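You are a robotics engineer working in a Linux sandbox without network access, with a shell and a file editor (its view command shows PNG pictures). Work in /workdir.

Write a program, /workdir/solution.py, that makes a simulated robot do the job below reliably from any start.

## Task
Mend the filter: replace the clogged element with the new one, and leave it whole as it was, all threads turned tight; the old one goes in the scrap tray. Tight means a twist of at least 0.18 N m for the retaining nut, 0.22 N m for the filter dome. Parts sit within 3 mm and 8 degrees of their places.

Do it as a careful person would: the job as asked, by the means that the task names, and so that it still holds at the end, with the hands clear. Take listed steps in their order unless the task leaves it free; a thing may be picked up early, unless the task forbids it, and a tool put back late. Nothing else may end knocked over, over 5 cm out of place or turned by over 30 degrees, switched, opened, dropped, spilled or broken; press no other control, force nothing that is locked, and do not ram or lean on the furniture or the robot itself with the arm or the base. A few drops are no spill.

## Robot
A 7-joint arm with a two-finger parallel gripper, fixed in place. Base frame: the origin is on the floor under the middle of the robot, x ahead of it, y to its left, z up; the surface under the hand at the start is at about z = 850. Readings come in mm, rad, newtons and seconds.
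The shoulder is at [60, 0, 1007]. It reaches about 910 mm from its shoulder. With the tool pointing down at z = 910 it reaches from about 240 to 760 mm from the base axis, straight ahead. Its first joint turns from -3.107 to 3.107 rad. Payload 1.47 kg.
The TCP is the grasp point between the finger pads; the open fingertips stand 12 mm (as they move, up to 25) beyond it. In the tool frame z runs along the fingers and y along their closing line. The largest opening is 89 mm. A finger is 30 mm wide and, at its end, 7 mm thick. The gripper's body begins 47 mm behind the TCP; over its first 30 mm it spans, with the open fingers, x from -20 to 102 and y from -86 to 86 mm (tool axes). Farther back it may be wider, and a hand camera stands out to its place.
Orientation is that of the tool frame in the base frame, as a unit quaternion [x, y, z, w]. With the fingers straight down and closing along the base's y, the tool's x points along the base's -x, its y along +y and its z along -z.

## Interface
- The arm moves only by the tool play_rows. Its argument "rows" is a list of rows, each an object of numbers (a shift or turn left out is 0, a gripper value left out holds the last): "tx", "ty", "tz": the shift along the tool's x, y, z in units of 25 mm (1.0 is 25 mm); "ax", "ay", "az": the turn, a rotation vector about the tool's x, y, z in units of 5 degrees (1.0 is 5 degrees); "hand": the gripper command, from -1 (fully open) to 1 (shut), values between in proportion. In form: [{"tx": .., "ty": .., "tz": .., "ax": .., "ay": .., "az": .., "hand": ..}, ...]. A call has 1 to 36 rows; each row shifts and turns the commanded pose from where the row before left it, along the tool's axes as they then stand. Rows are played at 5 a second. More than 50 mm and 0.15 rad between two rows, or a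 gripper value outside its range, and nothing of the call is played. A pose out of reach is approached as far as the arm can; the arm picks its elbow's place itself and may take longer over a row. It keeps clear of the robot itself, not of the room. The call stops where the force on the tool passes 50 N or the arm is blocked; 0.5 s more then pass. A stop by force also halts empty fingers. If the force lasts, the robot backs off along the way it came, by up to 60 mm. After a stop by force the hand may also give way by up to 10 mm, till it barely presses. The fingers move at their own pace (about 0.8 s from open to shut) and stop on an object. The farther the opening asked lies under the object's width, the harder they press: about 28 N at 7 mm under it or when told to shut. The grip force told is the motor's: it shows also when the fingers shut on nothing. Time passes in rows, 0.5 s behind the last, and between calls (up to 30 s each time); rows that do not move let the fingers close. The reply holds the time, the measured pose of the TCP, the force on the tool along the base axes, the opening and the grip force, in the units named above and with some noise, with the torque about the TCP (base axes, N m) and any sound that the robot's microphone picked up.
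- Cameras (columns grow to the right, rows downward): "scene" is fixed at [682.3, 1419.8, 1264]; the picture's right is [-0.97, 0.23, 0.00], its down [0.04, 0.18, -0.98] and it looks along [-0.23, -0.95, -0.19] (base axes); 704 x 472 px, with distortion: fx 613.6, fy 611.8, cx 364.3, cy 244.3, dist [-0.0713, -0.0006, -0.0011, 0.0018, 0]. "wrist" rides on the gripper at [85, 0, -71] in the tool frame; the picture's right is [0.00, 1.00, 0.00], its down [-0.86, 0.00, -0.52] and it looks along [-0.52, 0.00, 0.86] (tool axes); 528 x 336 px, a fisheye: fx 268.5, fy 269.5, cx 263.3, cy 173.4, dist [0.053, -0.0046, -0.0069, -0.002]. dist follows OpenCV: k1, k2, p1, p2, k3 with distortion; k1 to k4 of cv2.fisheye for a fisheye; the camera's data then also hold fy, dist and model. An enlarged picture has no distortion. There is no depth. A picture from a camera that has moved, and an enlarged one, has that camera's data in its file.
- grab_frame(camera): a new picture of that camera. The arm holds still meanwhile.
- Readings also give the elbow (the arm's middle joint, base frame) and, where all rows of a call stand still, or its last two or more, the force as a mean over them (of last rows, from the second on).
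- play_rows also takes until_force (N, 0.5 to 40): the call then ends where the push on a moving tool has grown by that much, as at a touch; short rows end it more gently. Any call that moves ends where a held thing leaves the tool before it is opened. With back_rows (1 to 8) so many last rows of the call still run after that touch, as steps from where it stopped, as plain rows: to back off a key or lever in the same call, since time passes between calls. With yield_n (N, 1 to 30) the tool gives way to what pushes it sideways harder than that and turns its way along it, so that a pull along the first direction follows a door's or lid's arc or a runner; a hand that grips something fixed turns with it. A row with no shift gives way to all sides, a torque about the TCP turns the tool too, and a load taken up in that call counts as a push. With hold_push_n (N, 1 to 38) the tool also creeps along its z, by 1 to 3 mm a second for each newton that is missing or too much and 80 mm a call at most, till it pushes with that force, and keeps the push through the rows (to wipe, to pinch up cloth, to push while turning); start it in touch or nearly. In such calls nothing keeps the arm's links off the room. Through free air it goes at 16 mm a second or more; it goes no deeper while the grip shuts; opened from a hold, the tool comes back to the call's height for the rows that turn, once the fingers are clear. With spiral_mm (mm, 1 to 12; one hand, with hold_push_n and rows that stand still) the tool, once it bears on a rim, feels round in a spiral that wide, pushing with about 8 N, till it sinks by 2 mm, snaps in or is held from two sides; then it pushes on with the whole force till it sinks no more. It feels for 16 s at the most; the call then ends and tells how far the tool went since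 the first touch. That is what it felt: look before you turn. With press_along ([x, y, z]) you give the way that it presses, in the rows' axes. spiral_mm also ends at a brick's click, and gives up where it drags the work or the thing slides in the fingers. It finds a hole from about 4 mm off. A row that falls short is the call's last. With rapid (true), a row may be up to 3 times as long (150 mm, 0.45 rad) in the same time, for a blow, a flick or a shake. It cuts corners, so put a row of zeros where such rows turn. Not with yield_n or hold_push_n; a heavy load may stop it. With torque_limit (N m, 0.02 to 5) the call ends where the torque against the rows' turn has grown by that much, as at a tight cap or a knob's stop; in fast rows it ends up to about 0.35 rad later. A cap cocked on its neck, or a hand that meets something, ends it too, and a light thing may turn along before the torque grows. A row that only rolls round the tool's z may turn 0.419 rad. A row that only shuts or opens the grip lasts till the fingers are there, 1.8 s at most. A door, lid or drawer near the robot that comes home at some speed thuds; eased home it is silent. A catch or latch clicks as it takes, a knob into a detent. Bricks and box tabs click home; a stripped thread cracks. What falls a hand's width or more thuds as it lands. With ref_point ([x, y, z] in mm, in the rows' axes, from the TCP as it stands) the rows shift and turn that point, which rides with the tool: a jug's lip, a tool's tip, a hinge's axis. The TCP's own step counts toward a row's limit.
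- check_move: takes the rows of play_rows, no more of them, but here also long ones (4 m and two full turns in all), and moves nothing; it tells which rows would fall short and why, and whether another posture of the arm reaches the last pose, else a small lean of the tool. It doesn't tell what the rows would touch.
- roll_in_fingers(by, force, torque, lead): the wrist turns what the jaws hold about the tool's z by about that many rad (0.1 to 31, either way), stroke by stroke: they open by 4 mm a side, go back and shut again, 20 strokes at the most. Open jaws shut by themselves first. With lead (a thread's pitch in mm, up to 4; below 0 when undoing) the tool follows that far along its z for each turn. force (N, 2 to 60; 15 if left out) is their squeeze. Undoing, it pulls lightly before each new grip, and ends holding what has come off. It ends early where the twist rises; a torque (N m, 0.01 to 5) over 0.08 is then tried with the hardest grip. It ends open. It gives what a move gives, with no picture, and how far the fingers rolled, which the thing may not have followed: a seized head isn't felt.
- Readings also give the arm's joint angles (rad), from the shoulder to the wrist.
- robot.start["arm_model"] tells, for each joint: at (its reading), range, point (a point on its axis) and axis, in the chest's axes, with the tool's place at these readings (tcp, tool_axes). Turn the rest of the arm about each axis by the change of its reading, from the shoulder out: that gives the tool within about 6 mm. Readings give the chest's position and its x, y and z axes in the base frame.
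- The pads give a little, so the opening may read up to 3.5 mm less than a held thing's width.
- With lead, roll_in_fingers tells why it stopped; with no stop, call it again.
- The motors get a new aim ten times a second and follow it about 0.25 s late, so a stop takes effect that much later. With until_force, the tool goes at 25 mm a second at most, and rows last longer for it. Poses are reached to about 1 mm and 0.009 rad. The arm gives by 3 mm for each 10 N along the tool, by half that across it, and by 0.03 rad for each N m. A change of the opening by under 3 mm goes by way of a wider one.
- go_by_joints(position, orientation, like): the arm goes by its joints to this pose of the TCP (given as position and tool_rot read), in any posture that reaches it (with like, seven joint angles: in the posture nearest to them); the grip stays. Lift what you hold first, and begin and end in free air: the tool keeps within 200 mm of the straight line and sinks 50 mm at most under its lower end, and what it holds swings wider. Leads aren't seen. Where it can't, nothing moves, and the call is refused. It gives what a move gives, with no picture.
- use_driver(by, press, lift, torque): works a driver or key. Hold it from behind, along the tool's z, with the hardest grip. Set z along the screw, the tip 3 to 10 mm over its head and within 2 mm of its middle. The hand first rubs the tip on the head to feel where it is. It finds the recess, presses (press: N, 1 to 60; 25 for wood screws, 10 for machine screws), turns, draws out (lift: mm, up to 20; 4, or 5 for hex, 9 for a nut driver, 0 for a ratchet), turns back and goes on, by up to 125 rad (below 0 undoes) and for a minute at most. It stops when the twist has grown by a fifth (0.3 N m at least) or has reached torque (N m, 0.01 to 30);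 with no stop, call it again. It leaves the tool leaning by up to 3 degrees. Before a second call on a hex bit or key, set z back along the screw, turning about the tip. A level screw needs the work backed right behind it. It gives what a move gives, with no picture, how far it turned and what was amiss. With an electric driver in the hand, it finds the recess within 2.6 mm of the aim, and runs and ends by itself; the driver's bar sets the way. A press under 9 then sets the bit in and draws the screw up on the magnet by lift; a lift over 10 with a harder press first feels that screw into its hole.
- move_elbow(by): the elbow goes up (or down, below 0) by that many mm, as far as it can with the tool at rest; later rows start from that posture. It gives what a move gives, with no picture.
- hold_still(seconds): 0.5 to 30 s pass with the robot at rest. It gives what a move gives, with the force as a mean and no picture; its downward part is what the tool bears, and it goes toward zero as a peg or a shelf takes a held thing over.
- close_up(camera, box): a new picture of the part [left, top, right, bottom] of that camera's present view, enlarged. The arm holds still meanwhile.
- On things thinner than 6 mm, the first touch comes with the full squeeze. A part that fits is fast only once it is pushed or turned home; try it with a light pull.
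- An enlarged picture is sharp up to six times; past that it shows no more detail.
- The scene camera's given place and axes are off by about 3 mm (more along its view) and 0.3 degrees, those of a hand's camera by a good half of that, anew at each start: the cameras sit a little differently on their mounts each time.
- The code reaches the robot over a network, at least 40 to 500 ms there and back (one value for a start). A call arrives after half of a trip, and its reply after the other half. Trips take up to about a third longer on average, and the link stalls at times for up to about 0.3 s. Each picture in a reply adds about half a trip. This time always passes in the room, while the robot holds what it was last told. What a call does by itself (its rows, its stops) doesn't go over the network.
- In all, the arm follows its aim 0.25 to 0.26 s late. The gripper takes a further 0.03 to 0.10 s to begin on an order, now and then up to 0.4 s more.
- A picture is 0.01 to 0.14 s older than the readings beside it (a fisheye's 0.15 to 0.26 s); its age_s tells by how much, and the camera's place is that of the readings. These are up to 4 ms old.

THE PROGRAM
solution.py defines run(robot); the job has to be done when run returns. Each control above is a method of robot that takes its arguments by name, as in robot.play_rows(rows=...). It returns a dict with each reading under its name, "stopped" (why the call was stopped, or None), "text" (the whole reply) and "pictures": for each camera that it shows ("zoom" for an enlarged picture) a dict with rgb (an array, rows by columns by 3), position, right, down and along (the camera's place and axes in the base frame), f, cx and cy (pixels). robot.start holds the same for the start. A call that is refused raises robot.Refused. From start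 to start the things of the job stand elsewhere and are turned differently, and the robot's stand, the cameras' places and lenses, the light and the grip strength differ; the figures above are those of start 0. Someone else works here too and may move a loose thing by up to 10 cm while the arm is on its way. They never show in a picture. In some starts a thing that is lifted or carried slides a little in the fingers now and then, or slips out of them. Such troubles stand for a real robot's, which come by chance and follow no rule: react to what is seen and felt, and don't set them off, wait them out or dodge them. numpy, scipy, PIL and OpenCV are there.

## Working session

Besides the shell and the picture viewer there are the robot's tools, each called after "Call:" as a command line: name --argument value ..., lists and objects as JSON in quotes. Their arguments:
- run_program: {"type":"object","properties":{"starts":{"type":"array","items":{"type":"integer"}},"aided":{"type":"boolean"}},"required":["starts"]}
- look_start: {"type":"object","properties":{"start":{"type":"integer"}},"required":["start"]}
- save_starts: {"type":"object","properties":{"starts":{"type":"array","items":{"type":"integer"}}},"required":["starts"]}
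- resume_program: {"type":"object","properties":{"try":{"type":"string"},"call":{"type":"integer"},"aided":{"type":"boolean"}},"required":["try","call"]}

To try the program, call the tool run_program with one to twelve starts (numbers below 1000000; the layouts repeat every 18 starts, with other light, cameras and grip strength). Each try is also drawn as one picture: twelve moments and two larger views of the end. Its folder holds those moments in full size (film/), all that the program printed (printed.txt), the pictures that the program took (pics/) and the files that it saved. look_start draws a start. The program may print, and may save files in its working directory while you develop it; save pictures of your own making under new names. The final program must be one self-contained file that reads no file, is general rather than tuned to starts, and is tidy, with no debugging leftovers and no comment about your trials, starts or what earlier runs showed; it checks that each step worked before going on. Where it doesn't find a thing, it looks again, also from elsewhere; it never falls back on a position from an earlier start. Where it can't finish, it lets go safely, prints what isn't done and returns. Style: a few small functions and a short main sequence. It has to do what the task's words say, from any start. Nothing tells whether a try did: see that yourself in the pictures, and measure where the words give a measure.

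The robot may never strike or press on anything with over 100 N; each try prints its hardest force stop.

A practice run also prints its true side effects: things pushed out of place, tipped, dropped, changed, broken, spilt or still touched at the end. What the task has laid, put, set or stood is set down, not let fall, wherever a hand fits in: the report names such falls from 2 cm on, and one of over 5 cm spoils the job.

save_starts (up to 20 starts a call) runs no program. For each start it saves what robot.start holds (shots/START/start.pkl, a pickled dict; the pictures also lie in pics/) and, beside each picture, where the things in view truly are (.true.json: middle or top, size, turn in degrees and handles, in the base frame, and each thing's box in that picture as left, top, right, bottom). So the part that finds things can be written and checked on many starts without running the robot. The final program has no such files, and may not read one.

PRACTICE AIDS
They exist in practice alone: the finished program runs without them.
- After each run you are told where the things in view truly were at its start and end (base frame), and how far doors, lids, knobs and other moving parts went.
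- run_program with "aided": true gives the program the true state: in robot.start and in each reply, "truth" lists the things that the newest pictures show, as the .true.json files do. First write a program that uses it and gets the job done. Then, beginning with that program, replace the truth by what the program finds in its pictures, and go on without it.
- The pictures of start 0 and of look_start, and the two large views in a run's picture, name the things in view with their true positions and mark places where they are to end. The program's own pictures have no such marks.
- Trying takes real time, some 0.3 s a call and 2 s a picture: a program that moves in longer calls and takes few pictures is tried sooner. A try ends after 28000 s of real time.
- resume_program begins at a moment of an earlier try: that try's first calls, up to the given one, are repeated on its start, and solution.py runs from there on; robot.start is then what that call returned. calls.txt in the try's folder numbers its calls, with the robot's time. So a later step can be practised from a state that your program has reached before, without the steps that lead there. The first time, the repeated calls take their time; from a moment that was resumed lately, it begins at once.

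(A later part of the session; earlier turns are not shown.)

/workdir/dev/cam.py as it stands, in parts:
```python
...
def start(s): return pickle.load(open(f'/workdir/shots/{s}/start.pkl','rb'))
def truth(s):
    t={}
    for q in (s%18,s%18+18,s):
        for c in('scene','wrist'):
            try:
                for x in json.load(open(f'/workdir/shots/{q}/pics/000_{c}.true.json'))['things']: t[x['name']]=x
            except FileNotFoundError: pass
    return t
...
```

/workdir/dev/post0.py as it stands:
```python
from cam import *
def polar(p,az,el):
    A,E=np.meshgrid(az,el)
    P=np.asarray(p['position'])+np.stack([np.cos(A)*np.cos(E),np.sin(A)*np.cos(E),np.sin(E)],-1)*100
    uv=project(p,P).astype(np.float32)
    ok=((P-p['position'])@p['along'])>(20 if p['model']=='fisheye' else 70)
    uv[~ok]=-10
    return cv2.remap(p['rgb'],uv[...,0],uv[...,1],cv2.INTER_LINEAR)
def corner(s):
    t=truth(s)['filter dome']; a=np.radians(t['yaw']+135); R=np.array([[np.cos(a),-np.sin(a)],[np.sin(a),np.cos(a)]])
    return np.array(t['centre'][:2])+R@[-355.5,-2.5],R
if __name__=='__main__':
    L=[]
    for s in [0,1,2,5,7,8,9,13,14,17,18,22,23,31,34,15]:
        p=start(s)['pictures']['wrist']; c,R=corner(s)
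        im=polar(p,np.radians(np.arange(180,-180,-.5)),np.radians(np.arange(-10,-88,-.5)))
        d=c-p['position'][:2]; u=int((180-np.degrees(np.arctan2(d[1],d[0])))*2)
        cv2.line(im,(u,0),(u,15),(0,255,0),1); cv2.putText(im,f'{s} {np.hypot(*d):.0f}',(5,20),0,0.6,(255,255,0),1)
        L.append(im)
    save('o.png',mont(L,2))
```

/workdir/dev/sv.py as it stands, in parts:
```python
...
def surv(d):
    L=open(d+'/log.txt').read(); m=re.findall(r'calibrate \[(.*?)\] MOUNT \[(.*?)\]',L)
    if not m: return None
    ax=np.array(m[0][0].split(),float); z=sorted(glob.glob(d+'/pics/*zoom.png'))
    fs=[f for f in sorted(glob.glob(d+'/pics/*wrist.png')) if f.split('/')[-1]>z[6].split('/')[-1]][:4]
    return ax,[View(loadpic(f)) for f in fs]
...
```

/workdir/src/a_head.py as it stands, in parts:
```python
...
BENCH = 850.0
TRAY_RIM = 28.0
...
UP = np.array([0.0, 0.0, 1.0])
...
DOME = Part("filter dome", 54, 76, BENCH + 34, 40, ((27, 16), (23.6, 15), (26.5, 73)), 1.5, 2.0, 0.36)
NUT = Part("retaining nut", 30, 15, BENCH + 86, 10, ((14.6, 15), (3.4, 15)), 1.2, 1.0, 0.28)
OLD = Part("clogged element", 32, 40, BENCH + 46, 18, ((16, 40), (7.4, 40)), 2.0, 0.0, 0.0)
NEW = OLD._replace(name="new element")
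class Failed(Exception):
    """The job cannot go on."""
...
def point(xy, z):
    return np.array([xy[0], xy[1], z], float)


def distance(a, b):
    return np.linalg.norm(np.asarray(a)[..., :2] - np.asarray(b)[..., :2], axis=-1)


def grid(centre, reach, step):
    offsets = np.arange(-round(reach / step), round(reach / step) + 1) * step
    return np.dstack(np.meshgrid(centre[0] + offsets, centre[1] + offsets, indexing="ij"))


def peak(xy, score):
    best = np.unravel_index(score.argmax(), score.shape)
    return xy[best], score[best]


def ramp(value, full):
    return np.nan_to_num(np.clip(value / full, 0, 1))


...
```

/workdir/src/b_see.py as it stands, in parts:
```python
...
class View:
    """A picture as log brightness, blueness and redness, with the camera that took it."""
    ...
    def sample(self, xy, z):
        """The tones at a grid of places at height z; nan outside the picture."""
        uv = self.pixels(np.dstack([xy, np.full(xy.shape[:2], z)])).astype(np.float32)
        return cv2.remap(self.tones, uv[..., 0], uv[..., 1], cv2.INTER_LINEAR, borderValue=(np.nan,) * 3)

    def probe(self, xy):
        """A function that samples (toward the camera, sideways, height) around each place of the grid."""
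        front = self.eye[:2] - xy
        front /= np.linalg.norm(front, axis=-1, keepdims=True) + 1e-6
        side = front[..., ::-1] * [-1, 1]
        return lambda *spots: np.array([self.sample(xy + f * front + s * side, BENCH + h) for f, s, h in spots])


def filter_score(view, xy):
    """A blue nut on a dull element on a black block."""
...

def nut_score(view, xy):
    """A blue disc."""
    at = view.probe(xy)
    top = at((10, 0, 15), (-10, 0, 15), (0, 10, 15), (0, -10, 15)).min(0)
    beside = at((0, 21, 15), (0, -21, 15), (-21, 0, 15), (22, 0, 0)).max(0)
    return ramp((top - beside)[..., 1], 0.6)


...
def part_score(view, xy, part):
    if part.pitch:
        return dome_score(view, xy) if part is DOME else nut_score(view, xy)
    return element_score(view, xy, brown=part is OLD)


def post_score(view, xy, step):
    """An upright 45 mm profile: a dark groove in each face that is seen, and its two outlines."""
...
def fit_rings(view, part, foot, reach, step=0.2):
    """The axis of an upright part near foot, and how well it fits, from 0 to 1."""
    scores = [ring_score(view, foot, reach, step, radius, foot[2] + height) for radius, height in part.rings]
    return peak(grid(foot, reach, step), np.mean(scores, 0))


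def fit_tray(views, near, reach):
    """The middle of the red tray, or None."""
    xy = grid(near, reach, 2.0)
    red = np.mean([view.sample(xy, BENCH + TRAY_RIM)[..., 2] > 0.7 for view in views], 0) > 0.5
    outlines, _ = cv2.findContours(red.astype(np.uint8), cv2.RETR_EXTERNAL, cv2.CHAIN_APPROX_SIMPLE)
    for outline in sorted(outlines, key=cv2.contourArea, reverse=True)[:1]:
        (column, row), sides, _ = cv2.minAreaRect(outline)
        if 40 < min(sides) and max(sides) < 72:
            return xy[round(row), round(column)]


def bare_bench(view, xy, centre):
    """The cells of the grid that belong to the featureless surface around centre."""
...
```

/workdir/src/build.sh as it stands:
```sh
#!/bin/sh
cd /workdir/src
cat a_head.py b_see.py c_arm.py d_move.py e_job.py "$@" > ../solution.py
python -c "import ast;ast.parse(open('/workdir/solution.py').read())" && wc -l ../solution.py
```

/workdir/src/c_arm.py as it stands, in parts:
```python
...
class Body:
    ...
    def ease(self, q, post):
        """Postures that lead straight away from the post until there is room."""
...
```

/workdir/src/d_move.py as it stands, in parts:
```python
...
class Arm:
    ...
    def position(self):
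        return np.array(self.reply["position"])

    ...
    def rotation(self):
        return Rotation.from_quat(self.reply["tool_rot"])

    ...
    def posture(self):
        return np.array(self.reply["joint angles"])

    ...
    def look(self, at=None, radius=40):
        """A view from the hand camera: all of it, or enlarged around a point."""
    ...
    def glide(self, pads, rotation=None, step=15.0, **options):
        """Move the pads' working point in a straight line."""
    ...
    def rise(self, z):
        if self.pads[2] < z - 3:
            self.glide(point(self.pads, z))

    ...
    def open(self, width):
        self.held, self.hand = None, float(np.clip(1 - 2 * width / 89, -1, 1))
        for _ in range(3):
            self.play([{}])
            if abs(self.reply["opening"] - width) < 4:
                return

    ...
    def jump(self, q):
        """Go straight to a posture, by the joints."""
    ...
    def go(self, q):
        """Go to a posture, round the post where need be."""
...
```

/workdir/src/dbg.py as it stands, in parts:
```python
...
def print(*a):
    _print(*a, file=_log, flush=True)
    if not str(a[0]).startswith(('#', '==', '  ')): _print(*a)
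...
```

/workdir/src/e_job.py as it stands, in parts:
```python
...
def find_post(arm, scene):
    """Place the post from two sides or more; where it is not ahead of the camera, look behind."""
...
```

```bash
cd /workdir/src; cat e_job.py; cat dbg.py x_init.py
```

```text
# ---------------------------------------------------------------- finding things

def find_post(arm, scene):
    """Place the post from two sides or more; where it is not ahead of the camera, look behind."""
    xy = grid(arm.position, 570, 3.0)
    votes = post_score(arm.first[2], xy, 3.0) * (distance(xy, arm.position) > 65)
    spot, sureness = peak(xy, votes)
    if sureness > 0.55:
        turns = [-0.9 * np.sign(arm.rotation.inv().apply(point(spot - arm.position[:2], 0))[1])]
    else:
        arm.glide(arm.pads - arm.rotation.apply([60, 0, 0]), until_force=6)
        turns = -np.sign(arm.posture[6]) * np.array([1.8, 1.4])
    for turn in turns:
        arm.jump(np.clip(arm.posture + turn * np.eye(7)[6], *arm.body.limits))
        votes += post_score(arm.look(), xy, 3.0) * (distance(xy, arm.position) > 65)
    spot, sureness = peak(xy, votes * (1 + cv2.dilate(post_score(scene, xy, 3.0), np.ones((3, 3)))))
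    arm.post = [(*spot, 30, 3000)] if sureness > 0.6 else []


def find_filter(arm, scene):
    """The filter's rough place, from the start's pictures and then from ever nearer."""
    xy = grid((400, 0), 700, 4.0)
    votes = sum(np.sqrt(cv2.dilate(filter_score(view, xy), np.ones((5, 5)))) for view in (scene, arm.first[2]))
    votes *= (distance(xy, arm.body.shoulder) > 250) & (distance(xy, arm.body.shoulder) < 720)
    for step in arm.body.ease(arm.posture, arm.post):
        arm.jump(step)
    arm.rise(BENCH + 305)
    for attempt in range(4):
        out = point(peak(xy, votes)[0] - arm.body.shoulder[:2], 0)
        perch = point(arm.body.shoulder + out * min(0.88, 540 / np.linalg.norm(out)), BENCH + 305)
        ways = arm.ways(perch)
        arm.go(ways[attempt % len(ways)][1])
        seen = cv2.dilate(filter_score(arm.look(), xy), np.ones((3, 3)))
        votes += np.sqrt(seen)
        spot, _ = peak(xy, votes)
        spot, sureness = peak(xy, seen * (distance(xy, spot) < 20))
        if sureness > 0.45:
            return spot
    raise Failed("the filter is not to be seen")


def calibrate(arm, axis):
    """Sight the nut from several sides and heights: this gives both its axis and the camera's error."""
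    top, sights = NUT.seat + NUT.height, []
    for z, turn in (top + 110, 2.1), (top + 110, 0), (top + 110, -2.1), (top + 35, -2.6), (top + 35, -0.9), \
            (top + 35, 0.9), (top + 35, 2.6):
        arm.go(arm.ways(point(axis, z), turns=[turn])[0][1])
        view = arm.look(point(axis, top), 30 if sights else 45)
        seen, fit = fit_rings(view, NUT, point(axis, NUT.seat), 7 if sights else 20)
        if fit > 0.25:
            axis = axis if sights else seen
            sights.append((arm.rotation, view.eye, point(seen, top) - view.eye))

    def misses(guess):
        out = [guess[2:5] / 15, guess[5:] / 0.03]
        for rotation, eye, ray in sights:
            eye, ray = eye + rotation.apply(guess[2:5]), ray + np.cross(rotation.apply(guess[5:]), ray)
            out.append((eye + ray * (top - eye[2]) / ray[2])[:2] - guess[:2])
        return np.concatenate(out)

    result = least_squares(misses, np.r_[axis, np.zeros(6)], loss="cauchy", f_scale=0.4, x_scale="jac")
    if (np.linalg.norm(result.fun[6:].reshape(-1, 2), axis=1) < 0.7).sum() < 4:
        raise Failed("the filter's axis cannot be made out")
    arm.mount = result.x[2:]
    return result.x[:2]


class Bench:
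    """Where the filter, the tray and the loose parts are, and where the bench is bare."""

    def __init__(self, arm):
        self.arm = arm
        scene = View(arm.robot.start["pictures"]["scene"])
        arm.open(0)
        find_post(arm, scene)
        rough = find_filter(arm, scene)
        arm.open(89)
        self.axis = calibrate(arm, rough)
        self.xy = grid(self.axis, 380, 2.5)
        self.places = {NEW: None}
        self.survey()

    def survey(self):
        """Look all round from over the filter."""
        arm, views = self.arm, []
        arm.rise(CARRY + 25)
        for turn in np.sign(arm.posture[6] + 1e-6) * np.array([-2.2, -0.75, 0.75, 2.2]):
            arm.go(arm.ways(point(self.axis, BENCH + 210), turns=[turn])[0][1])
            views.append(arm.look())
        self.views = views
        self.bare = sum(bare_bench(view, self.xy, self.axis).astype(int) for view in views) > 0
        self.tray = fit_tray(views, self.axis, 380)
        for part in self.places:
            votes = sum(np.sqrt(cv2.dilate(part_score(view, self.xy, part), np.ones((2, 2)))) for view in views)
            spot, sureness = peak(self.xy, votes * (distance(self.xy, self.axis) > 48))
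            self.places[part] = spot if sureness > 1.0 else None

    def things(self, other_than=None):
        """Upright cylinders (x, y, radius, top) over all that stands on the bench."""
        depth = cv2.distanceTransform((~self.bare).astype(np.uint8), cv2.DIST_L2, 3)[::6, ::6] * 2.5
        xy = self.xy[::6, ::6]
        tall = (depth > 22) & (depth < 130) & (distance(xy, self.axis) > 70)
        things = [(*self.axis, 45, BENCH + 40), (*self.axis, 20, BENCH + 102)]
        if self.tray is not None:
            tall &= distance(xy, self.tray) > 75
            things.append((*self.tray, 68, BENCH + TRAY_RIM))
        things += [(*spot, part.width / 2, BENCH + part.height) for part, spot in self.places.items()
                   if spot is not None and part is not other_than]
        return things + [(*spot, 8, BENCH + 1.4 * d) for spot, d in zip(xy[tall], depth[tall])]

    def free_spot(self, taken):
        """A bare place near the filter, away from other things and easy to reach."""
        shoulder = self.arm.body.shoulder[:2]
        merit = (1.5 * np.minimum(cv2.distanceTransform(self.bare.astype(np.uint8), cv2.DIST_L2, 3) * 2.5, 75)
                 + np.minimum(distance(self.xy, self.axis), 120) - 0.25 * distance(self.xy, self.axis)
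                 - np.clip(distance(self.xy, shoulder) - 620, 0, None) * 2)
        others = [spot for spot in [*self.places.values(), *taken] if spot is not None]
        merit += np.min([np.minimum(distance(self.xy, spot), 120) for spot in others] or [0], 0) * 1.5
        for post in self.arm.post:
            out = self.xy - shoulder
            share = np.clip(out @ (post[:2] - shoulder) / (out * out).sum(-1), 0, 1)
            merit += np.minimum(distance(shoulder + share[..., None] * out, post), 140)
        return peak(self.xy, merit * self.bare)[0]


# ---------------------------------------------------------------- handling

class Job:
    def __init__(self, arm):
        self.arm, self.bench = arm, Bench(arm)
        self.lean = self.hold = 0.0         # of the present grip: the tool's lean, the pads' height over the foot
        self.strokes = {}

    def hover(self, foot, **options):
        """Carry the held part to over a place; returns the tool's attitude there."""
        self.arm.rise(CARRY + self.hold)
        rotation, q = self.arm.ways([point(foot, CARRY + self.hold), foot + self.hold * UP], [self.lean], **options)[0]
        self.arm.go(q)
        return rotation

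    def let_go(self, part):
        self.arm.open(part.width + 16)
        self.arm.glide(self.arm.pads + (part.height - self.hold + 15) * UP, step=8)
        self.arm.rise(CARRY + 25)

    def set_down(self, part, foot, rotation):
        """Lower the held part till it stands, and let go; False where it does not come to rest at that height."""
        arm, pads = self.arm, foot + self.hold * UP
        if not arm.feel(pads + 15 * UP, rotation, step=5):
            if arm.feel(pads - 8 * UP, rotation):
                self.let_go(part)
                return True
        return False

    def park(self, part):
        """Stand the held part on a free spot."""
        bench, taken = self.bench, []
        for _ in range(4):
            spot = bench.free_spot(taken)
            bench.places[part] = None
            rotation = self.hover(point(spot, BENCH), things=bench.things())
            xy = grid(spot, 60, 2.5)
            if bare_bench(self.arm.look(), xy, spot)[distance(xy, spot) < 35].mean() > 0.8:
                if self.set_down(part, point(spot, BENCH), rotation):
                    bench.places[part] = spot
                    return
            taken.append(spot)
        raise Failed(f"there is no place for the {part.name}")

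    def scrap(self, part):
        """Stand the held part in the tray."""
        bench = self.bench
        for _ in range(5):
            if bench.tray is None:
                bench.survey()
                continue
            aim = bench.tray
            rotation = self.hover(point(aim, BENCH + 4))
            bench.tray = fit_tray([self.arm.look()], aim, 200)
            if bench.tray is not None and distance(bench.tray, aim) < 20:
                if self.set_down(part, point(bench.tray, BENCH + 4), rotation):
                    return
        raise Failed("the scrap tray cannot be made out")

    def fetch(self, part):
        """Find the part on the bench and lift it; False where it is not on the bench."""
        arm, bench = self.arm, self.bench
        for attempt in range(4):
            if attempt or bench.places.get(part) is None:
                bench.places[part] = None
                bench.survey()
                if bench.places[part] is None:
                    return False
            foot = point(bench.places[part], BENCH)
            arm.open(part.width + 24)
            for rotation, q in arm.ways([point(foot, CARRY + part.hold + 3), foot + part.hold * UP], (0, 0.25, 0.4, 0.6),
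                                        things=bench.things(part))[:2]:
                arm.go(q)
                xy, fit = fit_rings(arm.look(foot + part.height / 2 * UP, 55), part, foot, 14)
                if fit > 0.35 and self.pick(part, point(xy, BENCH), rotation):
                    return True
        raise Failed(f"the {part.name} cannot be picked up")

    def pick(self, part, foot, rotation):
        arm = self.arm
        self.lean = float(np.arcsin(rotation.apply([1, 0, 0])[2]))
        self.hold = max(part.hold, 10 + 15 * abs(np.sin(self.lean)))
        pads = foot + self.hold * UP
        clear = point(foot, foot[2] + part.height + 14)
        if not arm.feel(clear, rotation, step=5):
            arm.settle(clear, rotation)
            if not arm.feel(pads, rotation, step=4):
                arm.settle(pads, rotation, 0.5)
                arm.grip(part)
                self.offset = arm.rotation.inv().apply(foot - arm.pads) * [1, 0, 1]
                return True
        arm.rise(CARRY + 25)
        return False

    def slid(self, part):
        """Whether the held part is no longer where it was gripped."""
        foot = self.arm.pads + self.arm.rotation.apply(self.offset)
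        xy, fit = fit_rings(self.arm.look(foot + part.height / 2 * UP, part.width * 0.9), part, foot, 8)
        return fit < 0.2 or distance(xy, foot) > part.play

    def reach_around(self, part, turn, raised=0.0):
        """Put the open fingers around a part on the filter; returns the pads' place and the attitude."""
        arm, pads = self.arm, point(self.bench.axis, part.seat + part.hold + raised)
        self.lean, self.hold = 0.0, part.hold
        arm.rise(CARRY + 25)
        arm.open(part.width + 16)
        rotation, q = arm.ways([point(pads, CARRY + 25), pads], turns=[turn])[0]
        arm.go(q)
        if arm.feel(pads, rotation, step=4):
            raise Failed(f"something is in the way of the {part.name}")
        arm.settle(pads, rotation)
        return pads, rotation

    def regrip(self, part, pads, rotation):
        """Let go, roll back the short of the last joint's range to the attitude, and grip again."""
        arm = self.arm
        arm.open(part.width + 12)
        back = (arm.rotation.inv() * rotation).as_rotvec()[2]
        wanted = arm.body.bearing(pads) - np.arctan2(*rotation.apply([1, 0, 0])[1::-1])
        wanted = (wanted + np.pi) % (2 * np.pi) - np.pi - arm.posture[6]
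        arm.roll(back + 2 * np.pi * round((wanted - back) / (2 * np.pi)))
        arm.settle(pads, rotation, 0.8)
        arm.grip(part)

    def unscrew(self, part):
        """Undo the part stroke by stroke till a light pull lifts it."""
        arm, lead = self.arm, part.pitch * STROKE / (2 * np.pi)
        pads, rotation = self.reach_around(part, -2.2)
        free = arm.weigh()
        arm.grip(part)
        for stroke in range(1, 16):
            if arm.roll(-STROKE, push=-lead - 0.5, torque_limit=1.5):
                raise Failed(f"the {part.name} does not turn")
            arm.glide(arm.pads + 2 * UP)
            if arm.weigh() > free - 2.5 and not arm.feel(arm.pads + 8 * UP, arm.rotation):
                self.strokes.setdefault(part, stroke)
                return
            arm.glide(point(arm.pads, pads[2] + lead * stroke))
            self.regrip(part, pads + lead * stroke * UP, rotation)
        raise Failed(f"the {part.name} does not come off")

    def take_off(self, part):
        if part.pitch:
            self.unscrew(part)
        else:
            self.reach_around(part, 0.0)
            self.arm.grip(part)
        if self.arm.feel(point(self.arm.pads, CARRY + self.hold), self.arm.rotation, step=4):
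            raise Failed(f"the {part.name} sticks")

    def put_on(self, part):
        """Lower the held part over the stud till it bears; False where it sits badly in the fingers or catches."""
        arm = self.arm
        rotation = self.hover(point(self.bench.axis, part.seat), **({"turns": [2.2]} if part.pitch else {}))
        if self.slid(part):
            return False
        seated = point(self.bench.axis, part.seat) - rotation.apply(self.offset)
        above = point(seated, seated[2] + (CARRY if part is DOME else STUD_TOP + 6) - part.seat)
        arm.glide(above, rotation)
        arm.settle(above, rotation, 0.45)
        if part is DOME and not arm.feel(seated + 18 * UP, rotation, step=4):
            arm.settle(seated + 18 * UP, rotation, 0.5)
        arm.feel(seated - 4 * UP, rotation)
        return arm.pads[2] - seated[2] < (9 if part.pitch else 4)

    def tighten(self, part):
        """Turn on in small steps till the wrist bears the part's twist."""
        borne = 0
        for _ in range(16):
            self.arm.roll(0.035)
            borne = borne + 1 if self.arm.reply["wrist_torque"][2] > part.twist else 0
            if borne == 2:
                return True
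        return False

    def screw_on(self, part):
        arm, lead = self.arm, part.pitch * STROKE / (2 * np.pi)
        pads, rotation = point(self.bench.axis, arm.pads[2]), arm.rotation
        rotation = attitude(np.arctan2(*rotation.apply([1, 0, 0])[1::-1]))
        for stroke in range(1, self.strokes[part] + 5):
            if arm.roll(STROKE, push=lead + 0.7, step=0.25, torque_limit=0.2) and self.tighten(part):
                return
            self.regrip(part, point(pads, max(pads[2] - lead * stroke, part.seat + part.hold)), rotation)
        raise Failed(f"the {part.name} does not come tight")

    def sits(self, part):
        """Whether the part is seen on its seat."""
        foot = point(self.bench.axis, part.seat)
        for _, q in self.arm.ways(point(foot, CARRY + 35))[:3]:
            self.arm.go(q)
            xy, fit = fit_rings(self.arm.look(foot + part.height / 2 * UP, part.width), part, foot, 8)
            if fit > 0.25 and distance(xy, foot) < part.play:
                return True
        return False

    def remove(self, part, put_away):
        on_filter = True
        for _ in range(5):
            try:
                if on_filter or not self.fetch(part):
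                    self.take_off(part)
                return put_away(part)
            except Dropped as trouble:
                print(trouble)
                self.arm.open(part.width + 24)
                on_filter = False
        raise Failed(f"the {part.name} keeps slipping out")

    def install(self, part):
        for _ in range(7):
            try:
                if not self.fetch(part):
                    if not part.pitch and self.sits(part):
                        return
                    self.take_off(part)
                elif self.put_on(part):
                    if part.pitch:
                        self.screw_on(part)
                    self.let_go(part)
                    self.bench.places.pop(part)
                    if self.sits(part):
                        return
                    self.take_off(part)
                self.park(part)
            except Dropped as trouble:
                print(trouble)
                self.arm.open(part.width + 24)
                self.bench.places[part] = None
        raise Failed(f"the {part.name} does not go on")


def run(robot):
    arm = Arm(robot)
    job = Job(arm)
    job.remove(DOME, job.park)
    job.remove(NUT, job.park)
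    job.remove(OLD, job.scrap)
    job.bench.places.pop(OLD, None)
    for part in NEW, NUT, DOME:
        job.install(part)
    arm.rise(BENCH + 210)


# ======== development hooks
import time as _time, traceback as _tb
np.set_printoptions(precision=2, suppress=True, linewidth=200)
_print = print
_log = open('log.txt', 'w')
def print(*a):
    _print(*a, file=_log, flush=True)
    if not str(a[0]).startswith(('#', '==', '  ')): _print(*a)
_S = {"n": 0, "truth": {}}


class _Spy:
    def __init__(self, robot):
        self._r = robot; self.start = robot.start; self.Refused = robot.Refused
        self._truth(robot.start)

    def _truth(self, r):
        for t in r.get("truth") or []:
            if "centre" not in t: continue
            old = _S["truth"].get(t["name"]); new = (np.array(t["centre"]), t["tilt"])
            if old is None or np.abs(old[0] - new[0]).max() > 12 or abs(old[1] - new[1]) > 10:
                print("      TRUTH", t["name"], t["centre"], "tilt", t["tilt"])
                _S["truth"][t["name"]] = new

    def __getattr__(self, name):
        def call(**k):
            _S["n"] += 1
            try:
                r = getattr(self._r, name)(**k)
            except self.Refused as e:
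                print(f"#{_S['n']} {name} REFUSED {e}"); raise
            if "position" in r:
                R = Rotation.from_quat(r["tool_rot"]).as_matrix(); arm = _S.get("arm")
                x = [l[:110] for l in r["text"].split("\n") if l.strip() and not l.startswith(("chest", "elbow", "joints allow", "t:", "position", "tool_rot", "force", "mean force", "wrist_t", "opening", "gripper_f", "joint ang", "stops so", "hardest"))]
                q = np.array(r["joint angles"])
                extra = f"sw {arm.body.swivel(arm.body.forward(q)[0]):.2f} room {arm.body.rooms(q, arm.post).min():.0f}" if arm else ""
                opts = {a: b for a, b in k.items() if a not in ("rows", "position", "orientation", "like")}
                print(f"#{_S['n']} {name[:4]}{len(k.get('rows', []))} {opts or ''} t{r['t']} {r['position']} y{np.degrees(np.arctan2(R[1,0],R[0,0])):.0f} l{np.round(R[:2,2]*1000).astype(int)} F{r.get('mean force', r['force'])} T{r['wrist_torque'][2]} o{r['opening']} g{r['gripper_force']} j7 {q[6]:.2f} {extra} {'; '.join(x)}")
            else:
                print(f"#{_S['n']} {name}")
            self._truth(r)
            return r
        return call


def _trace(owner, name, show=lambda *a, **k: ""):
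    f = getattr(owner, name) if not isinstance(owner, dict) else owner[name]
    def g(*a, **k):
        names = [x.name for x in a if isinstance(x, Part)]
        if not isinstance(owner, dict): print("==", name, *names)
        r = f(*a, **k)
        print("  ->", name, *names, show(r, *a, **k))
        return r
    if isinstance(owner, dict): owner[name] = g
    else: setattr(owner, name, g)


_G = globals()
_trace(_G, "fit_rings", lambda r, v, p, foot, *a: f"foot {foot} d {r[0]-foot[:2]} fit {r[1]:.2f}")
_trace(_G, "fit_tray", lambda r, *a: r)
_trace(_G, "find_post", lambda r, arm, s: np.array(arm.post))
_trace(_G, "find_filter", lambda r, *a: r)
_trace(_G, "calibrate", lambda r, arm, a: f"{r} MOUNT {arm.mount[:3].round(3).tolist()+arm.mount[3:].round(5).tolist()}")
_trace(Bench, "survey", lambda r, b: {p.name: v for p, v in b.places.items()})
_trace(Bench, "free_spot", lambda r, *a: r)
for _n in ("park", "scrap", "fetch", "pick", "slid", "unscrew", "put_on", "tighten", "screw_on", "sits", "set_down"):
    _trace(Job, _n, lambda r, *a, **k: r)
_init = Arm.__init__
def _arm_init(self, robot):
    _init(self, robot); _S["arm"] = self
Arm.__init__ = _arm_init
_ls = least_squares
def least_squares(*a, **k):
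    r = _ls(*a, **k); print("  residuals", r.fun[6:]); return r
_run = run
def run(robot):
    try:
        _run(_Spy(robot))
    except Exception:
        print('\n'.join(l for l in _tb.format_exc().split('\n') if not set(l) <= set(' ~^'))[-500:])
def _run(robot):
    Job(Arm(robot))
```

```bash
cd /workdir/dev; cat lib.py rep.py sv.py; ls ../runs | tail -40
```

```text
import warnings; warnings.simplefilter('ignore')
from cam import start,truth,loadpic,mont,save
from post0 import corner
import time,glob
for _f in ('a_head','b_see','c_arm'): exec(open(f'/workdir/src/{_f}.py').read())
from lib import *
import sys,re
for d in sorted(glob.glob(f'../runs/{sys.argv[1]}_start*')):
    s=int(d.split('start')[1]); L=open(d+'/log.txt').read(); t=truth(s)
    g=lambda pat:[np.array(re.findall(r'-?[\d.]+',m),float) for m in re.findall(pat,L)]
    po=g(r'find_post \[\[(.*?)\]'); ax=g(r'calibrate \[(.*?)\]'); ne=g(r"'new element': array\(\[(.*?)\]"); tr=g(r'fit_tray \[(.*?)\]'); rs=g(r'(?s)residuals \[(.*?)\]')
    print(s,'post',[(p[:2]-corner(s)[0]).round() for p in po],'axis',ax,'res',[np.abs(r).max() for r in rs],'new',[(n-t['new element']['centre'][:2]).round() for n in ne],'tray',[(n-t['vac scrap']['top'][:2]).round() for n in tr],'minroom',min(map(int,re.findall(r'room (-?\d+)',L))),'leant' in L,'REFUSED' in L, re.findall(r'fit (\d\.\d+)',L)[:7])
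from lib import *
import sys,re
def surv(d):
    L=open(d+'/log.txt').read(); m=re.findall(r'calibrate \[(.*?)\] MOUNT \[(.*?)\]',L)
    if not m: return None
    ax=np.array(m[0][0].split(),float); z=sorted(glob.glob(d+'/pics/*zoom.png'))
    fs=[f for f in sorted(glob.glob(d+'/pics/*wrist.png')) if f.split('/')[-1]>z[6].split('/')[-1]][:4]
    return ax,[View(loadpic(f)) for f in fs]
if __name__=='__main__':
  out=[]
  for s in sys.argv[1:]:
    ax,V=surv(glob.glob(f'../runs/{s}')[0]); xy=grid(ax,380,2.5)
    B=sum(bare_bench(v,xy,ax).astype(int) for v in V)
    out+=[cv2.resize(v.picture['rgb'],None,fx=.8,fy=.8) for v in V]+[cv2.resize(np.dstack([(B*63).astype(np.uint8)]*3)[::-1,::-1],(269,269))]
  save('o.png',mont(out,5))
003_start2
004_start2
005_start2
006_start2
007_start2
008_start2
009_start2
010_start2
011_start2
012_start2
015_start14
015_start2
015_start5
015_start9
016_start2
017_start0
017_start10
017_start14
017_start21
017_start22
017_start23
017_start40
017_start5
017_start51
017_start54
017_start8
017_start9
```

```bash
cd /workdir/dev; ls ../runs/017_start0 ../runs/017_start0/pics | head -50; python - <<'E'
from lib import *
import json
t=truth(0)
for k,v in t.items(): print(k,v)
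E
python sv.py 017_start0 017_start10 017_start14 017_start21
```

```text
../runs/017_start0:
calls.txt
film
film.png
log.txt
pics
printed.txt
solution.py

../runs/017_start0/pics:
000_scene.json
000_scene.png
000_wrist.json
000_wrist.png
004_wrist.json
004_wrist.png
009_wrist.json
009_wrist.png
013_zoom.json
013_zoom.png
016_zoom.json
016_zoom.png
018_zoom.json
018_zoom.png
021_zoom.json
021_zoom.png
023_zoom.json
023_zoom.png
026_zoom.json
026_zoom.png
028_zoom.json
028_zoom.png
031_wrist.json
031_wrist.png
033_wrist.json
033_wrist.png
036_wrist.json
036_wrist.png
038_wrist.json
038_wrist.png
new element {'name': 'new element', 'centre': [459.0, 417.0, 870.0], 'size': [32.0, 32.0, 40.0], 'yaw': 35.0, 'tilt': 0, 'foot_top_z': [850.0, 890.0], 'box': [241, 190, 258, 216]}
retaining nut {'name': 'retaining nut', 'centre': [495.0, 325.0, 943.0], 'size': [30.0, 30.0, 15.0], 'yaw': -135.0, 'tilt': 0, 'foot_top_z': [936.0, 951.0], 'box': [190, 233, 208, 251]}
filter dome {'name': 'filter dome', 'centre': [495.0, 325.0, 922.0], 'size': [57.0, 57.0, 76.0], 'yaw': -135.0, 'tilt': 0, 'foot_top_z': [884.0, 960.0], 'box': [182, 210, 219, 258]}
clogged element {'name': 'clogged element', 'centre': [495.0, 325.0, 916.0], 'size': [32.0, 32.0, 40.0], 'yaw': -135.0, 'tilt': 0, 'foot_top_z': [896.0, 936.0], 'box': [192, 219, 211, 238]}
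vac scrap {'name': 'vac scrap', 'top': [414.0, 216.0, 854.0], 'size': [89.0, 114.0], 'yaw': -135.0}
```

View /workdir/dev/o.png

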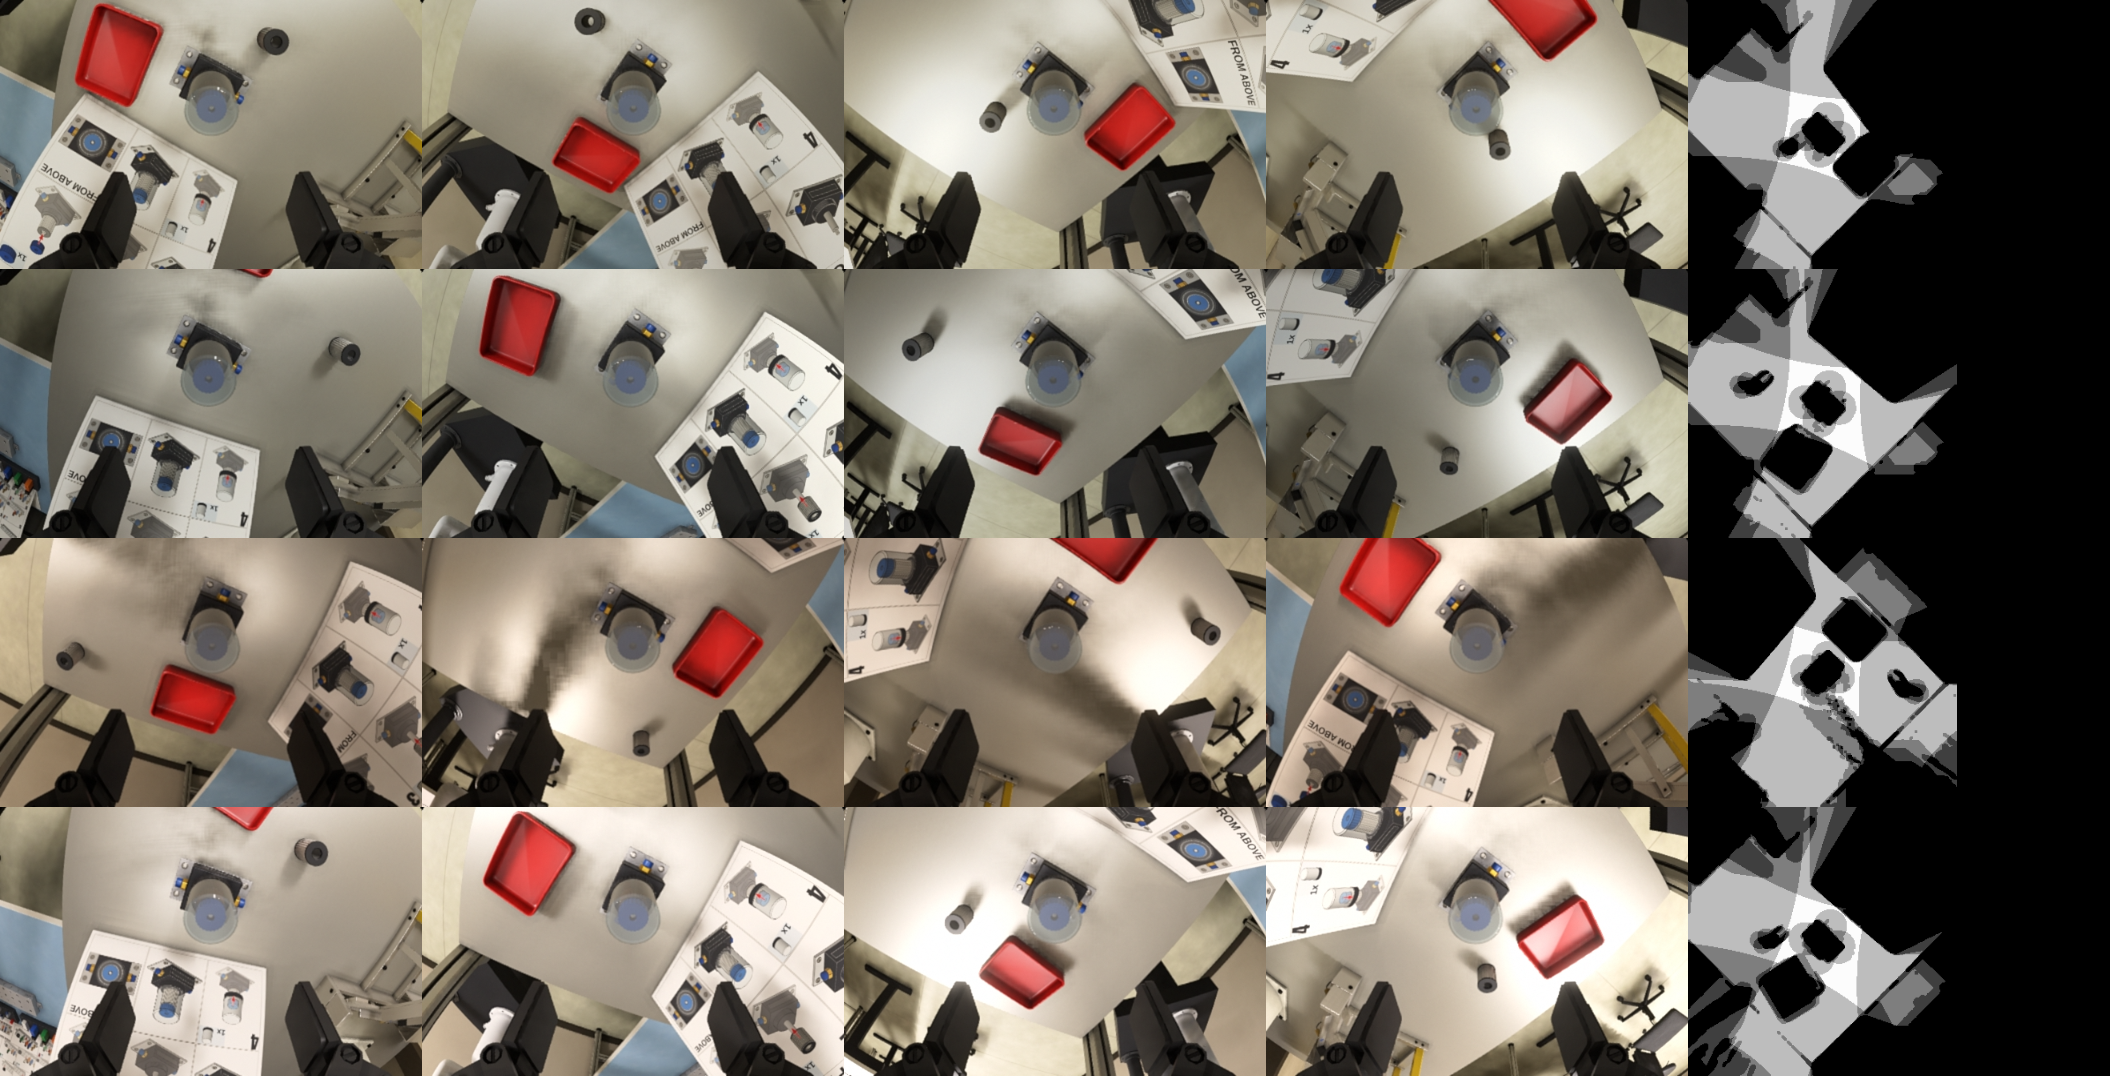

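```bash
cd /workdir/dev; cat > e1.py <<'E'
from lib import *
from sv import surv
def element_score(view, xy, brown):
    at = view.probe(xy)
    cap = at((11.5, 0, 40), (-11.5, 0, 40), (0, 11.5, 40), (0, -11.5, 40)).max(0)
    beside = np.sort(at((0, 22, 40), (0, -22, 40), (-16, 16, 40), (-16, -16, 40), (-23, 0, 40), (0,23,5),(0,-23,5),(25,0,0)), 0)[1]
    pleats = at((16, 0, 20), (14, 7, 20), (14, -7, 20)).mean(0)
    return ramp((beside - cap)[..., 0], 0.5), pleats, cap, beside
for d in sorted(glob.glob('../runs/017_start*')):
    r=surv(d)
    if r is None: continue
    ax,V=r; s=int(d.split('start')[1]); t=np.array(truth(s)['new element']['centre'][:2])
    xy=grid(ax,380,2.5)
    B=sum(bare_bench(v,xy,ax).astype(int) for v in V)>0
    around=cv2.blur(B.astype(np.float32),(41,41))
    S=[element_score(v,xy,False) for v in V]
    i=np.unravel_index(distance(xy,t).argmin(),xy.shape[:2])
    votes=sum(cv2.dilate(x[0],np.ones((2,2))) for x in S)*(distance(xy,ax)>48)
    v2=votes*ramp(around,0.6)
    print(s,'true',[round(float(cv2.dilate(x[0],np.ones((2,2)))[i]),2) for x in S],'around %.2f'%around[i],'peak',(peak(xy,v2)[0]-t).round(),'%.2f'%v2.max(),'false %.2f %.2f'%((votes*(distance(xy,t)>30)).max(),(v2*(distance(xy,t)>30)).max()), 'pleat-cap',[np.round(x[1][i]-x[2][i],2).tolist() for x in S if np.isfinite(x[1][i]).all()][:2])
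E
python e1.py
```

```text
0 true [1.0, 1.0, 1.0, 1.0] around 0.78 peak [ 0. -2.] 4.00 false 1.47 1.00 pleat-cap [[0.2199999988079071, -0.10999999940395355, 0.07000000029802322], [0.03999999910593033, -0.10000000149011612, 0.05000000074505806]]
10 true [1.0, 0.0, 0.39, 0.0] around 0.67 peak [ 1. -1.] 3.00 false 1.44 1.00 pleat-cap [[0.6399999856948853, -0.10999999940395355, 0.07000000029802322], [-0.5299999713897705, -0.10000000149011612, 0.009999999776482582]]
14 true [1.0, 1.0, 1.0, 0.0] around 0.65 peak [-0. -1.] 3.00 false 1.47 1.00 pleat-cap [[0.3700000047683716, -0.11999999731779099, 0.07000000029802322], [0.03999999910593033, -0.12999999523162842, 0.07000000029802322]]
21 true [1.0, 0.0, 0.71, 1.0] around 0.75 peak [ 4. -2.] 2.78 false 1.74 1.00 pleat-cap [[0.4699999988079071, -0.14000000059604645, 0.10000000149011612], [-0.49000000953674316, -0.10000000149011612, 0.07000000029802322]]
22 true [1.0, 1.0, 1.0, 1.0] around 0.77 peak [-3. -2.] 4.00 false 1.65 1.09 pleat-cap [[0.2800000011920929, -0.05000000074505806, -0.019999999552965164], [nan, nan, nan]]
23 true [0.0, 1.0, 1.0, 0.41] around 0.62 peak [ 2. -2.] 3.00 false 2.00 1.00 pleat-cap [[-0.009999999776482582, -0.1899999976158142, 0.15000000596046448], [-0.12999999523162842, -0.20000000298023224, 0.20000000298023224]]
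40 true [1.0, 1.0, 1.0, 1.0] around 0.75 peak [-2. -4.] 4.00 false 1.29 1.00 pleat-cap [[0.949999988079071, -0.05000000074505806, -0.009999999776482582], [nan, nan, nan]]
5 true [0.0, 1.0, 1.0, 1.0] around 0.60 peak [0. 1.] 2.98 false 2.22 1.00 pleat-cap [[0.10000000149011612, -0.17000000178813934, 0.15000000596046448], [-0.28999999165534973, -0.1599999964237213, 0.17000000178813934]]
51 true [0.0, 1.0, 0.93, 0.66] around 0.72 peak [ 8. -8.] 3.00 false 1.69 1.00 pleat-cap [[-0.9800000190734863, -0.11999999731779099, 0.07000000029802322], [-0.5899999737739563, -0.07999999821186066, 0.019999999552965164]]
8 true [1.0, 0.0, 0.77, 0.83] around 0.67 peak [ 4. -4.] 2.68 false 1.90 1.04 pleat-cap [[-0.07000000029802322, -0.17000000178813934, 0.17000000178813934], [-0.5699999928474426, -0.11999999731779099, 0.10000000149011612]]
```

```bash
cd /workdir/dev; cat > p2.py <<'E'
from lib import *
from multiprocessing import Pool
def f(s):
    st=start(s); P=np.array(st['position']); xy=grid(P,570,3.0)
    w=post_score(View(st['pictures']['wrist']),xy,3.0)*(distance(xy,P)>65)
    a=1+cv2.dilate(post_score(View(st['pictures']['scene']),xy,3.0),np.ones((3,3)))
    sp,su=peak(xy,w*a); t=corner(s)[0]
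    return s,round(float(w.max()),2),round(float(su),2),int(distance(t,P)),int(distance(sp,P)),int(distance(sp,t))
with Pool(8) as p:
    R=p.map(f,range(72))
for r in sorted(R,key=lambda r:r[3]): print(r)
E
nproc; time python p2.py
```

```text
2
(54, 0.86, 1.69, 75, 76, 2)
(39, 0.59, 1.04, 83, 78, 8)
(56, 0.89, 1.56, 86, 84, 2)
(44, 0.81, 1.25, 104, 102, 5)
(23, 0.55, 1.08, 108, 103, 36)
(40, 0.88, 1.65, 112, 112, 5)
(51, 0.94, 1.59, 115, 122, 13)
(8, 1.0, 1.73, 120, 124, 8)
(34, 0.97, 1.85, 120, 108, 12)
(70, 1.0, 1.87, 120, 96, 25)
(48, 0.61, 1.08, 130, 127, 11)
(36, 0.27, 0.31, 135, 728, 859)
(31, 0.94, 1.83, 142, 140, 5)
(0, 0.71, 1.17, 148, 154, 12)
(13, 0.99, 1.38, 148, 166, 18)
(30, 0.32, 0.35, 148, 328, 410)
(64, 0.25, 0.26, 150, 337, 483)
(57, 1.0, 1.81, 151, 157, 7)
(9, 0.8, 1.23, 152, 140, 13)
(43, 0.22, 0.23, 153, 524, 676)
(2, 0.27, 0.29, 157, 334, 491)
(14, 0.89, 1.31, 159, 195, 37)
(18, 1.0, 1.9, 163, 188, 24)
(22, 0.87, 1.06, 165, 185, 23)
(65, 1.0, 1.81, 175, 208, 33)
(1, 0.94, 1.38, 182, 200, 17)
(46, 0.88, 1.2, 182, 194, 11)
(7, 0.92, 1.22, 184, 193, 11)
(20, 0.23, 0.24, 184, 297, 468)
(63, 0.19, 0.24, 187, 338, 519)
(26, 0.3, 0.31, 193, 325, 511)
(17, 0.96, 1.68, 199, 231, 32)
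(25, 0.3, 0.33, 213, 288, 460)
(21, 0.5, 0.91, 218, 308, 101)
(28, 0.21, 0.21, 220, 286, 499)
(59, 0.25, 0.3, 225, 366, 559)
(15, 1.0, 1.71, 244, 259, 18)
(6, 0.41, 0.44, 260, 285, 535)
(58, 0.38, 0.41, 260, 285, 497)
(4, 0.23, 0.25, 267, 352, 493)
(69, 0.27, 0.28, 271, 105, 172)
(3, 0.28, 0.29, 279, 521, 797)
(47, 0.27, 0.31, 282, 316, 546)
(24, 0.45, 0.48, 287, 285, 553)
(16, 0.37, 0.38, 293, 590, 859)
(19, 0.5, 0.5, 296, 562, 857)
(35, 0.37, 0.39, 301, 320, 419)
(45, 0.28, 0.3, 306, 408, 620)
(33, 0.34, 0.34, 307, 712, 725)
(41, 0.27, 0.3, 308, 305, 458)
(32, 0.98, 1.7, 324, 331, 12)
(52, 0.46, 0.46, 341, 559, 857)
(53, 0.38, 0.39, 356, 263, 450)
(38, 0.31, 0.32, 364, 125, 247)
(60, 0.22, 0.23, 366, 338, 494)
(66, 0.26, 0.26, 378, 534, 903)
(12, 0.23, 0.23, 380, 229, 602)
(42, 0.32, 0.32, 381, 497, 776)
(10, 0.38, 0.38, 387, 577, 726)
(71, 0.2, 0.22, 393, 65, 354)
(27, 0.42, 0.42, 394, 315, 654)
(62, 0.28, 0.28, 424, 507, 748)
(49, 0.35, 0.36, 441, 546, 914)
(5, 0.33, 0.34, 447, 507, 900)
(68, 0.9, 0.9, 458, 436, 22)
(55, 0.3, 0.32, 465, 126, 339)
(11, 0.53, 0.53, 476, 489, 833)
(37, 0.29, 0.3, 482, 140, 342)
(67, 0.42, 0.42, 494, 435, 865)
(29, 0.46, 0.46, 512, 547, 907)
(61, 0.31, 0.33, 513, 197, 332)
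(50, 0.89, 1.54, 549, 558, 10)
real	1m42.824s
user	3m1.315s
sys	0m20.100s
```

```bash
cd /workdir/src; python - <<'E'
import re
def sub(f,a,b):
    s=open(f).read(); assert s.count(a)==1,(f,a,s.count(a)); open(f,'w').write(s.replace(a,b))
def block(f,start,end,new):
    s=open(f).read(); i=s.index(start); j=s.index(end,i+1); open(f,'w').write(s[:i]+new+s[j:])
block('b_see.py','def element_score','def nut_score','''def element_score(view, xy, brown):
    """A dark cap on white or brown pleats."""
    at = view.probe(xy)
    cap = at((11.5, 0, 40), (-11.5, 0, 40), (0, 11.5, 40), (0, -11.5, 40)).max(0)
    beside = np.sort(at((0, 22, 40), (0, -22, 40), (-16, 16, 40), (-16, -16, 40), (-23, 0, 40),
                        (0, 23, 5), (0, -23, 5), (25, 0, 0)), 0)[1]
    pleats = at((16, 0, 20), (14, 7, 20), (14, -7, 20)).mean(0)
    redness = ramp((pleats - beside)[..., 2] - 0.15, 0.15)
    return np.sqrt(ramp((beside - cap)[..., 0] - 0.1, 1.0)) * (redness if brown else 1 - redness)


''')
sub('b_see.py','''    red = np.mean([view.sample(xy, BENCH + TRAY_RIM)[..., 2] > 0.7 for view in views], 0) > 0.5
''','''    red = np.nansum([np.sign(view.sample(xy, BENCH + TRAY_RIM)[..., 2] - 0.45) for view in views], 0) > 0
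''')
block('e_job.py','def find_post','def calibrate','''def find_post(arm, scene):
    """Place the post from two sides or more; where it is not ahead of the camera, look behind."""
    xy = grid(arm.position, 570, 3.0)
    weights = (1 + cv2.dilate(post_score(scene, xy, 3.0), np.ones((3, 3)))) * (distance(xy, arm.position) > 65)
    votes = post_score(arm.first[2], xy, 3.0)
    spot, sureness = peak(xy, votes * weights)
    if sureness < 0.7:
        arm.glide(arm.pads - arm.rotation.apply([60, 0, 0]), until_force=6)
        turns = -np.sign(arm.posture[6]) * np.array([1.8, 1.4])
    elif distance(spot, arm.position) > 100:
        turns = [-0.9 * np.sign(arm.rotation.inv().apply(point(spot - arm.position[:2], 0))[1])]
    else:
        turns = []
    for turn in turns:
        arm.jump(np.clip(arm.posture + turn * np.eye(7)[6], *arm.body.limits))
        votes += post_score(arm.look(), xy, 3.0) * (distance(xy, arm.position) > 65)
    spot, sureness = peak(xy, votes * weights)
    arm.post = [(*spot, 30, 3000)] if sureness > 0.6 else []


def find_filter(arm, scene):
    """The filter's rough place: from the start's pictures, confirmed by its nut from high above."""
    xy, shoulder = grid((400, 0), 700, 4.0), arm.body.shoulder[:2]
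    votes = sum(np.sqrt(cv2.dilate(filter_score(view, xy), np.ones((5, 5)))) for view in (scene, arm.first[2]))
    votes *= (distance(xy, shoulder) > 250) & (distance(xy, shoulder) < 720)
    for step in arm.body.ease(arm.posture, arm.post):
        arm.jump(step)
    arm.rise(BENCH + 305)
    for attempt in range(6):
        foot = point(peak(xy, votes)[0], NUT.seat)
        perch = shoulder + (foot[:2] - shoulder) * min(0.9, 540 / distance(foot, shoulder))
        ways = arm.ways(point(perch, BENCH + 305), turns=[-2.2, -1.4, 1.4, 2.2])
        arm.go(ways[attempt % len(ways)][1])
        spot, fit = fit_rings(arm.look(foot + NUT.height * UP, 75), NUT, foot, 48, 0.3)
        if fit > 0.35:
            return spot
        votes += np.sqrt(cv2.dilate(filter_score(arm.look(), xy), np.ones((3, 3))))
        votes *= 1 - 0.5 * (distance(xy, foot) < 45)
    raise Failed("the filter is not to be seen")


''')
sub('e_job.py','''        self.bare = sum(bare_bench(view, self.xy, self.axis).astype(int) for view in views) > 0
''','''        self.bare = np.any([bare_bench(view, self.xy, self.axis) for view in views], 0)
        on_bench = ramp(cv2.blur(self.bare.astype(np.float32), (41, 41)), 0.5) * (distance(self.xy, self.axis) > 48)
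''')
sub('e_job.py','''            votes = sum(np.sqrt(cv2.dilate(part_score(view, self.xy, part), np.ones((2, 2)))) for view in views)
            spot, sureness = peak(self.xy, votes * (distance(self.xy, self.axis) > 48))
            self.places[part] = spot if sureness > 1.0 else None
''','''            votes = sum(part_score(view, self.xy, part) for view in views)
            spot, sureness = peak(self.xy, votes * on_bench)
            self.places[part] = spot if sureness > 1.1 else None
''')
E
cd ../dev; cat > e1.py <<'E'
from lib import *
from sv import surv
import sys
for d in sorted(glob.glob(f'../runs/{sys.argv[1]}_start*')):
    r=surv(d)
    if r is None: continue
    ax,V=r; s=int(d.split('start')[1]); t=np.array(truth(s)['new element']['centre'][:2])
    xy=grid(ax,380,2.5)
    B=sum(bare_bench(v,xy,ax).astype(int) for v in V)>0
    on=ramp(cv2.blur(B.astype(np.float32),(41,41)),0.5)*(distance(xy,ax)>48)
    v2=sum(part_score(v,xy,NEW) for v in V)*on
    tr=fit_tray(V,ax,380)
    print(s,'peak',(peak(xy,v2)[0]-t).round(),'%.2f'%v2.max(),'false %.2f'%((v2*(distance(xy,t)>30)).max()),'tray',tr if tr is None else (tr-truth(s)['vac scrap']['top'][:2]).round(),[(p.name,round(float((sum(part_score(v,xy,p) for v in V)*on).max()),2)) for p in (OLD,NUT,DOME)])
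E
python e1.py 017
```

```text
0 peak [ 0. -2.] 3.08 false 0.81 tray [0. 1.] [('clogged element', 0.26), ('retaining nut', 0.07), ('filter dome', 0.07)]
10 peak [ 1. -1.] 2.41 false 0.92 tray [ 4. -3.] [('clogged element', 0.32), ('retaining nut', 0.17), ('filter dome', 0.06)]
14 peak [-0. -1.] 2.37 false 0.93 tray [0. 1.] [('clogged element', 0.28), ('retaining nut', 0.16), ('filter dome', 0.04)]
21 peak [ 1. -2.] 2.15 false 0.84 tray [ 4. -5.] [('clogged element', 0.37), ('retaining nut', 0.13), ('filter dome', 0.14)]
22 peak [-3. -2.] 3.15 false 0.88 tray [ 3. -3.] [('clogged element', 0.13), ('retaining nut', 0.12), ('filter dome', 0.13)]
23 peak [ 5. -2.] 2.04 false 0.71 tray [ 1. -0.] [('clogged element', 0.62), ('retaining nut', 0.13), ('filter dome', 0.14)]
40 peak [-2. -2.] 3.46 false 0.85 tray [ 2. -2.] [('clogged element', 0.06), ('retaining nut', 0.11), ('filter dome', 0.22)]
5 peak [ 3. -2.] 2.23 false 0.80 tray [ 1. -0.] [('clogged element', 0.51), ('retaining nut', 0.13), ('filter dome', 0.08)]
51 peak [ 8. -8.] 2.03 false 0.84 tray [2. 1.] [('clogged element', 0.45), ('retaining nut', 0.06), ('filter dome', 0.07)]
8 peak [ 1. -6.] 1.83 false 0.84 tray [ 1. -1.] [('clogged element', 0.45), ('retaining nut', 0.06), ('filter dome', 0.67)]
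```

```bash
cd /workdir/src; ./build.sh dbg.py
```

```text
947 ../solution.py
```

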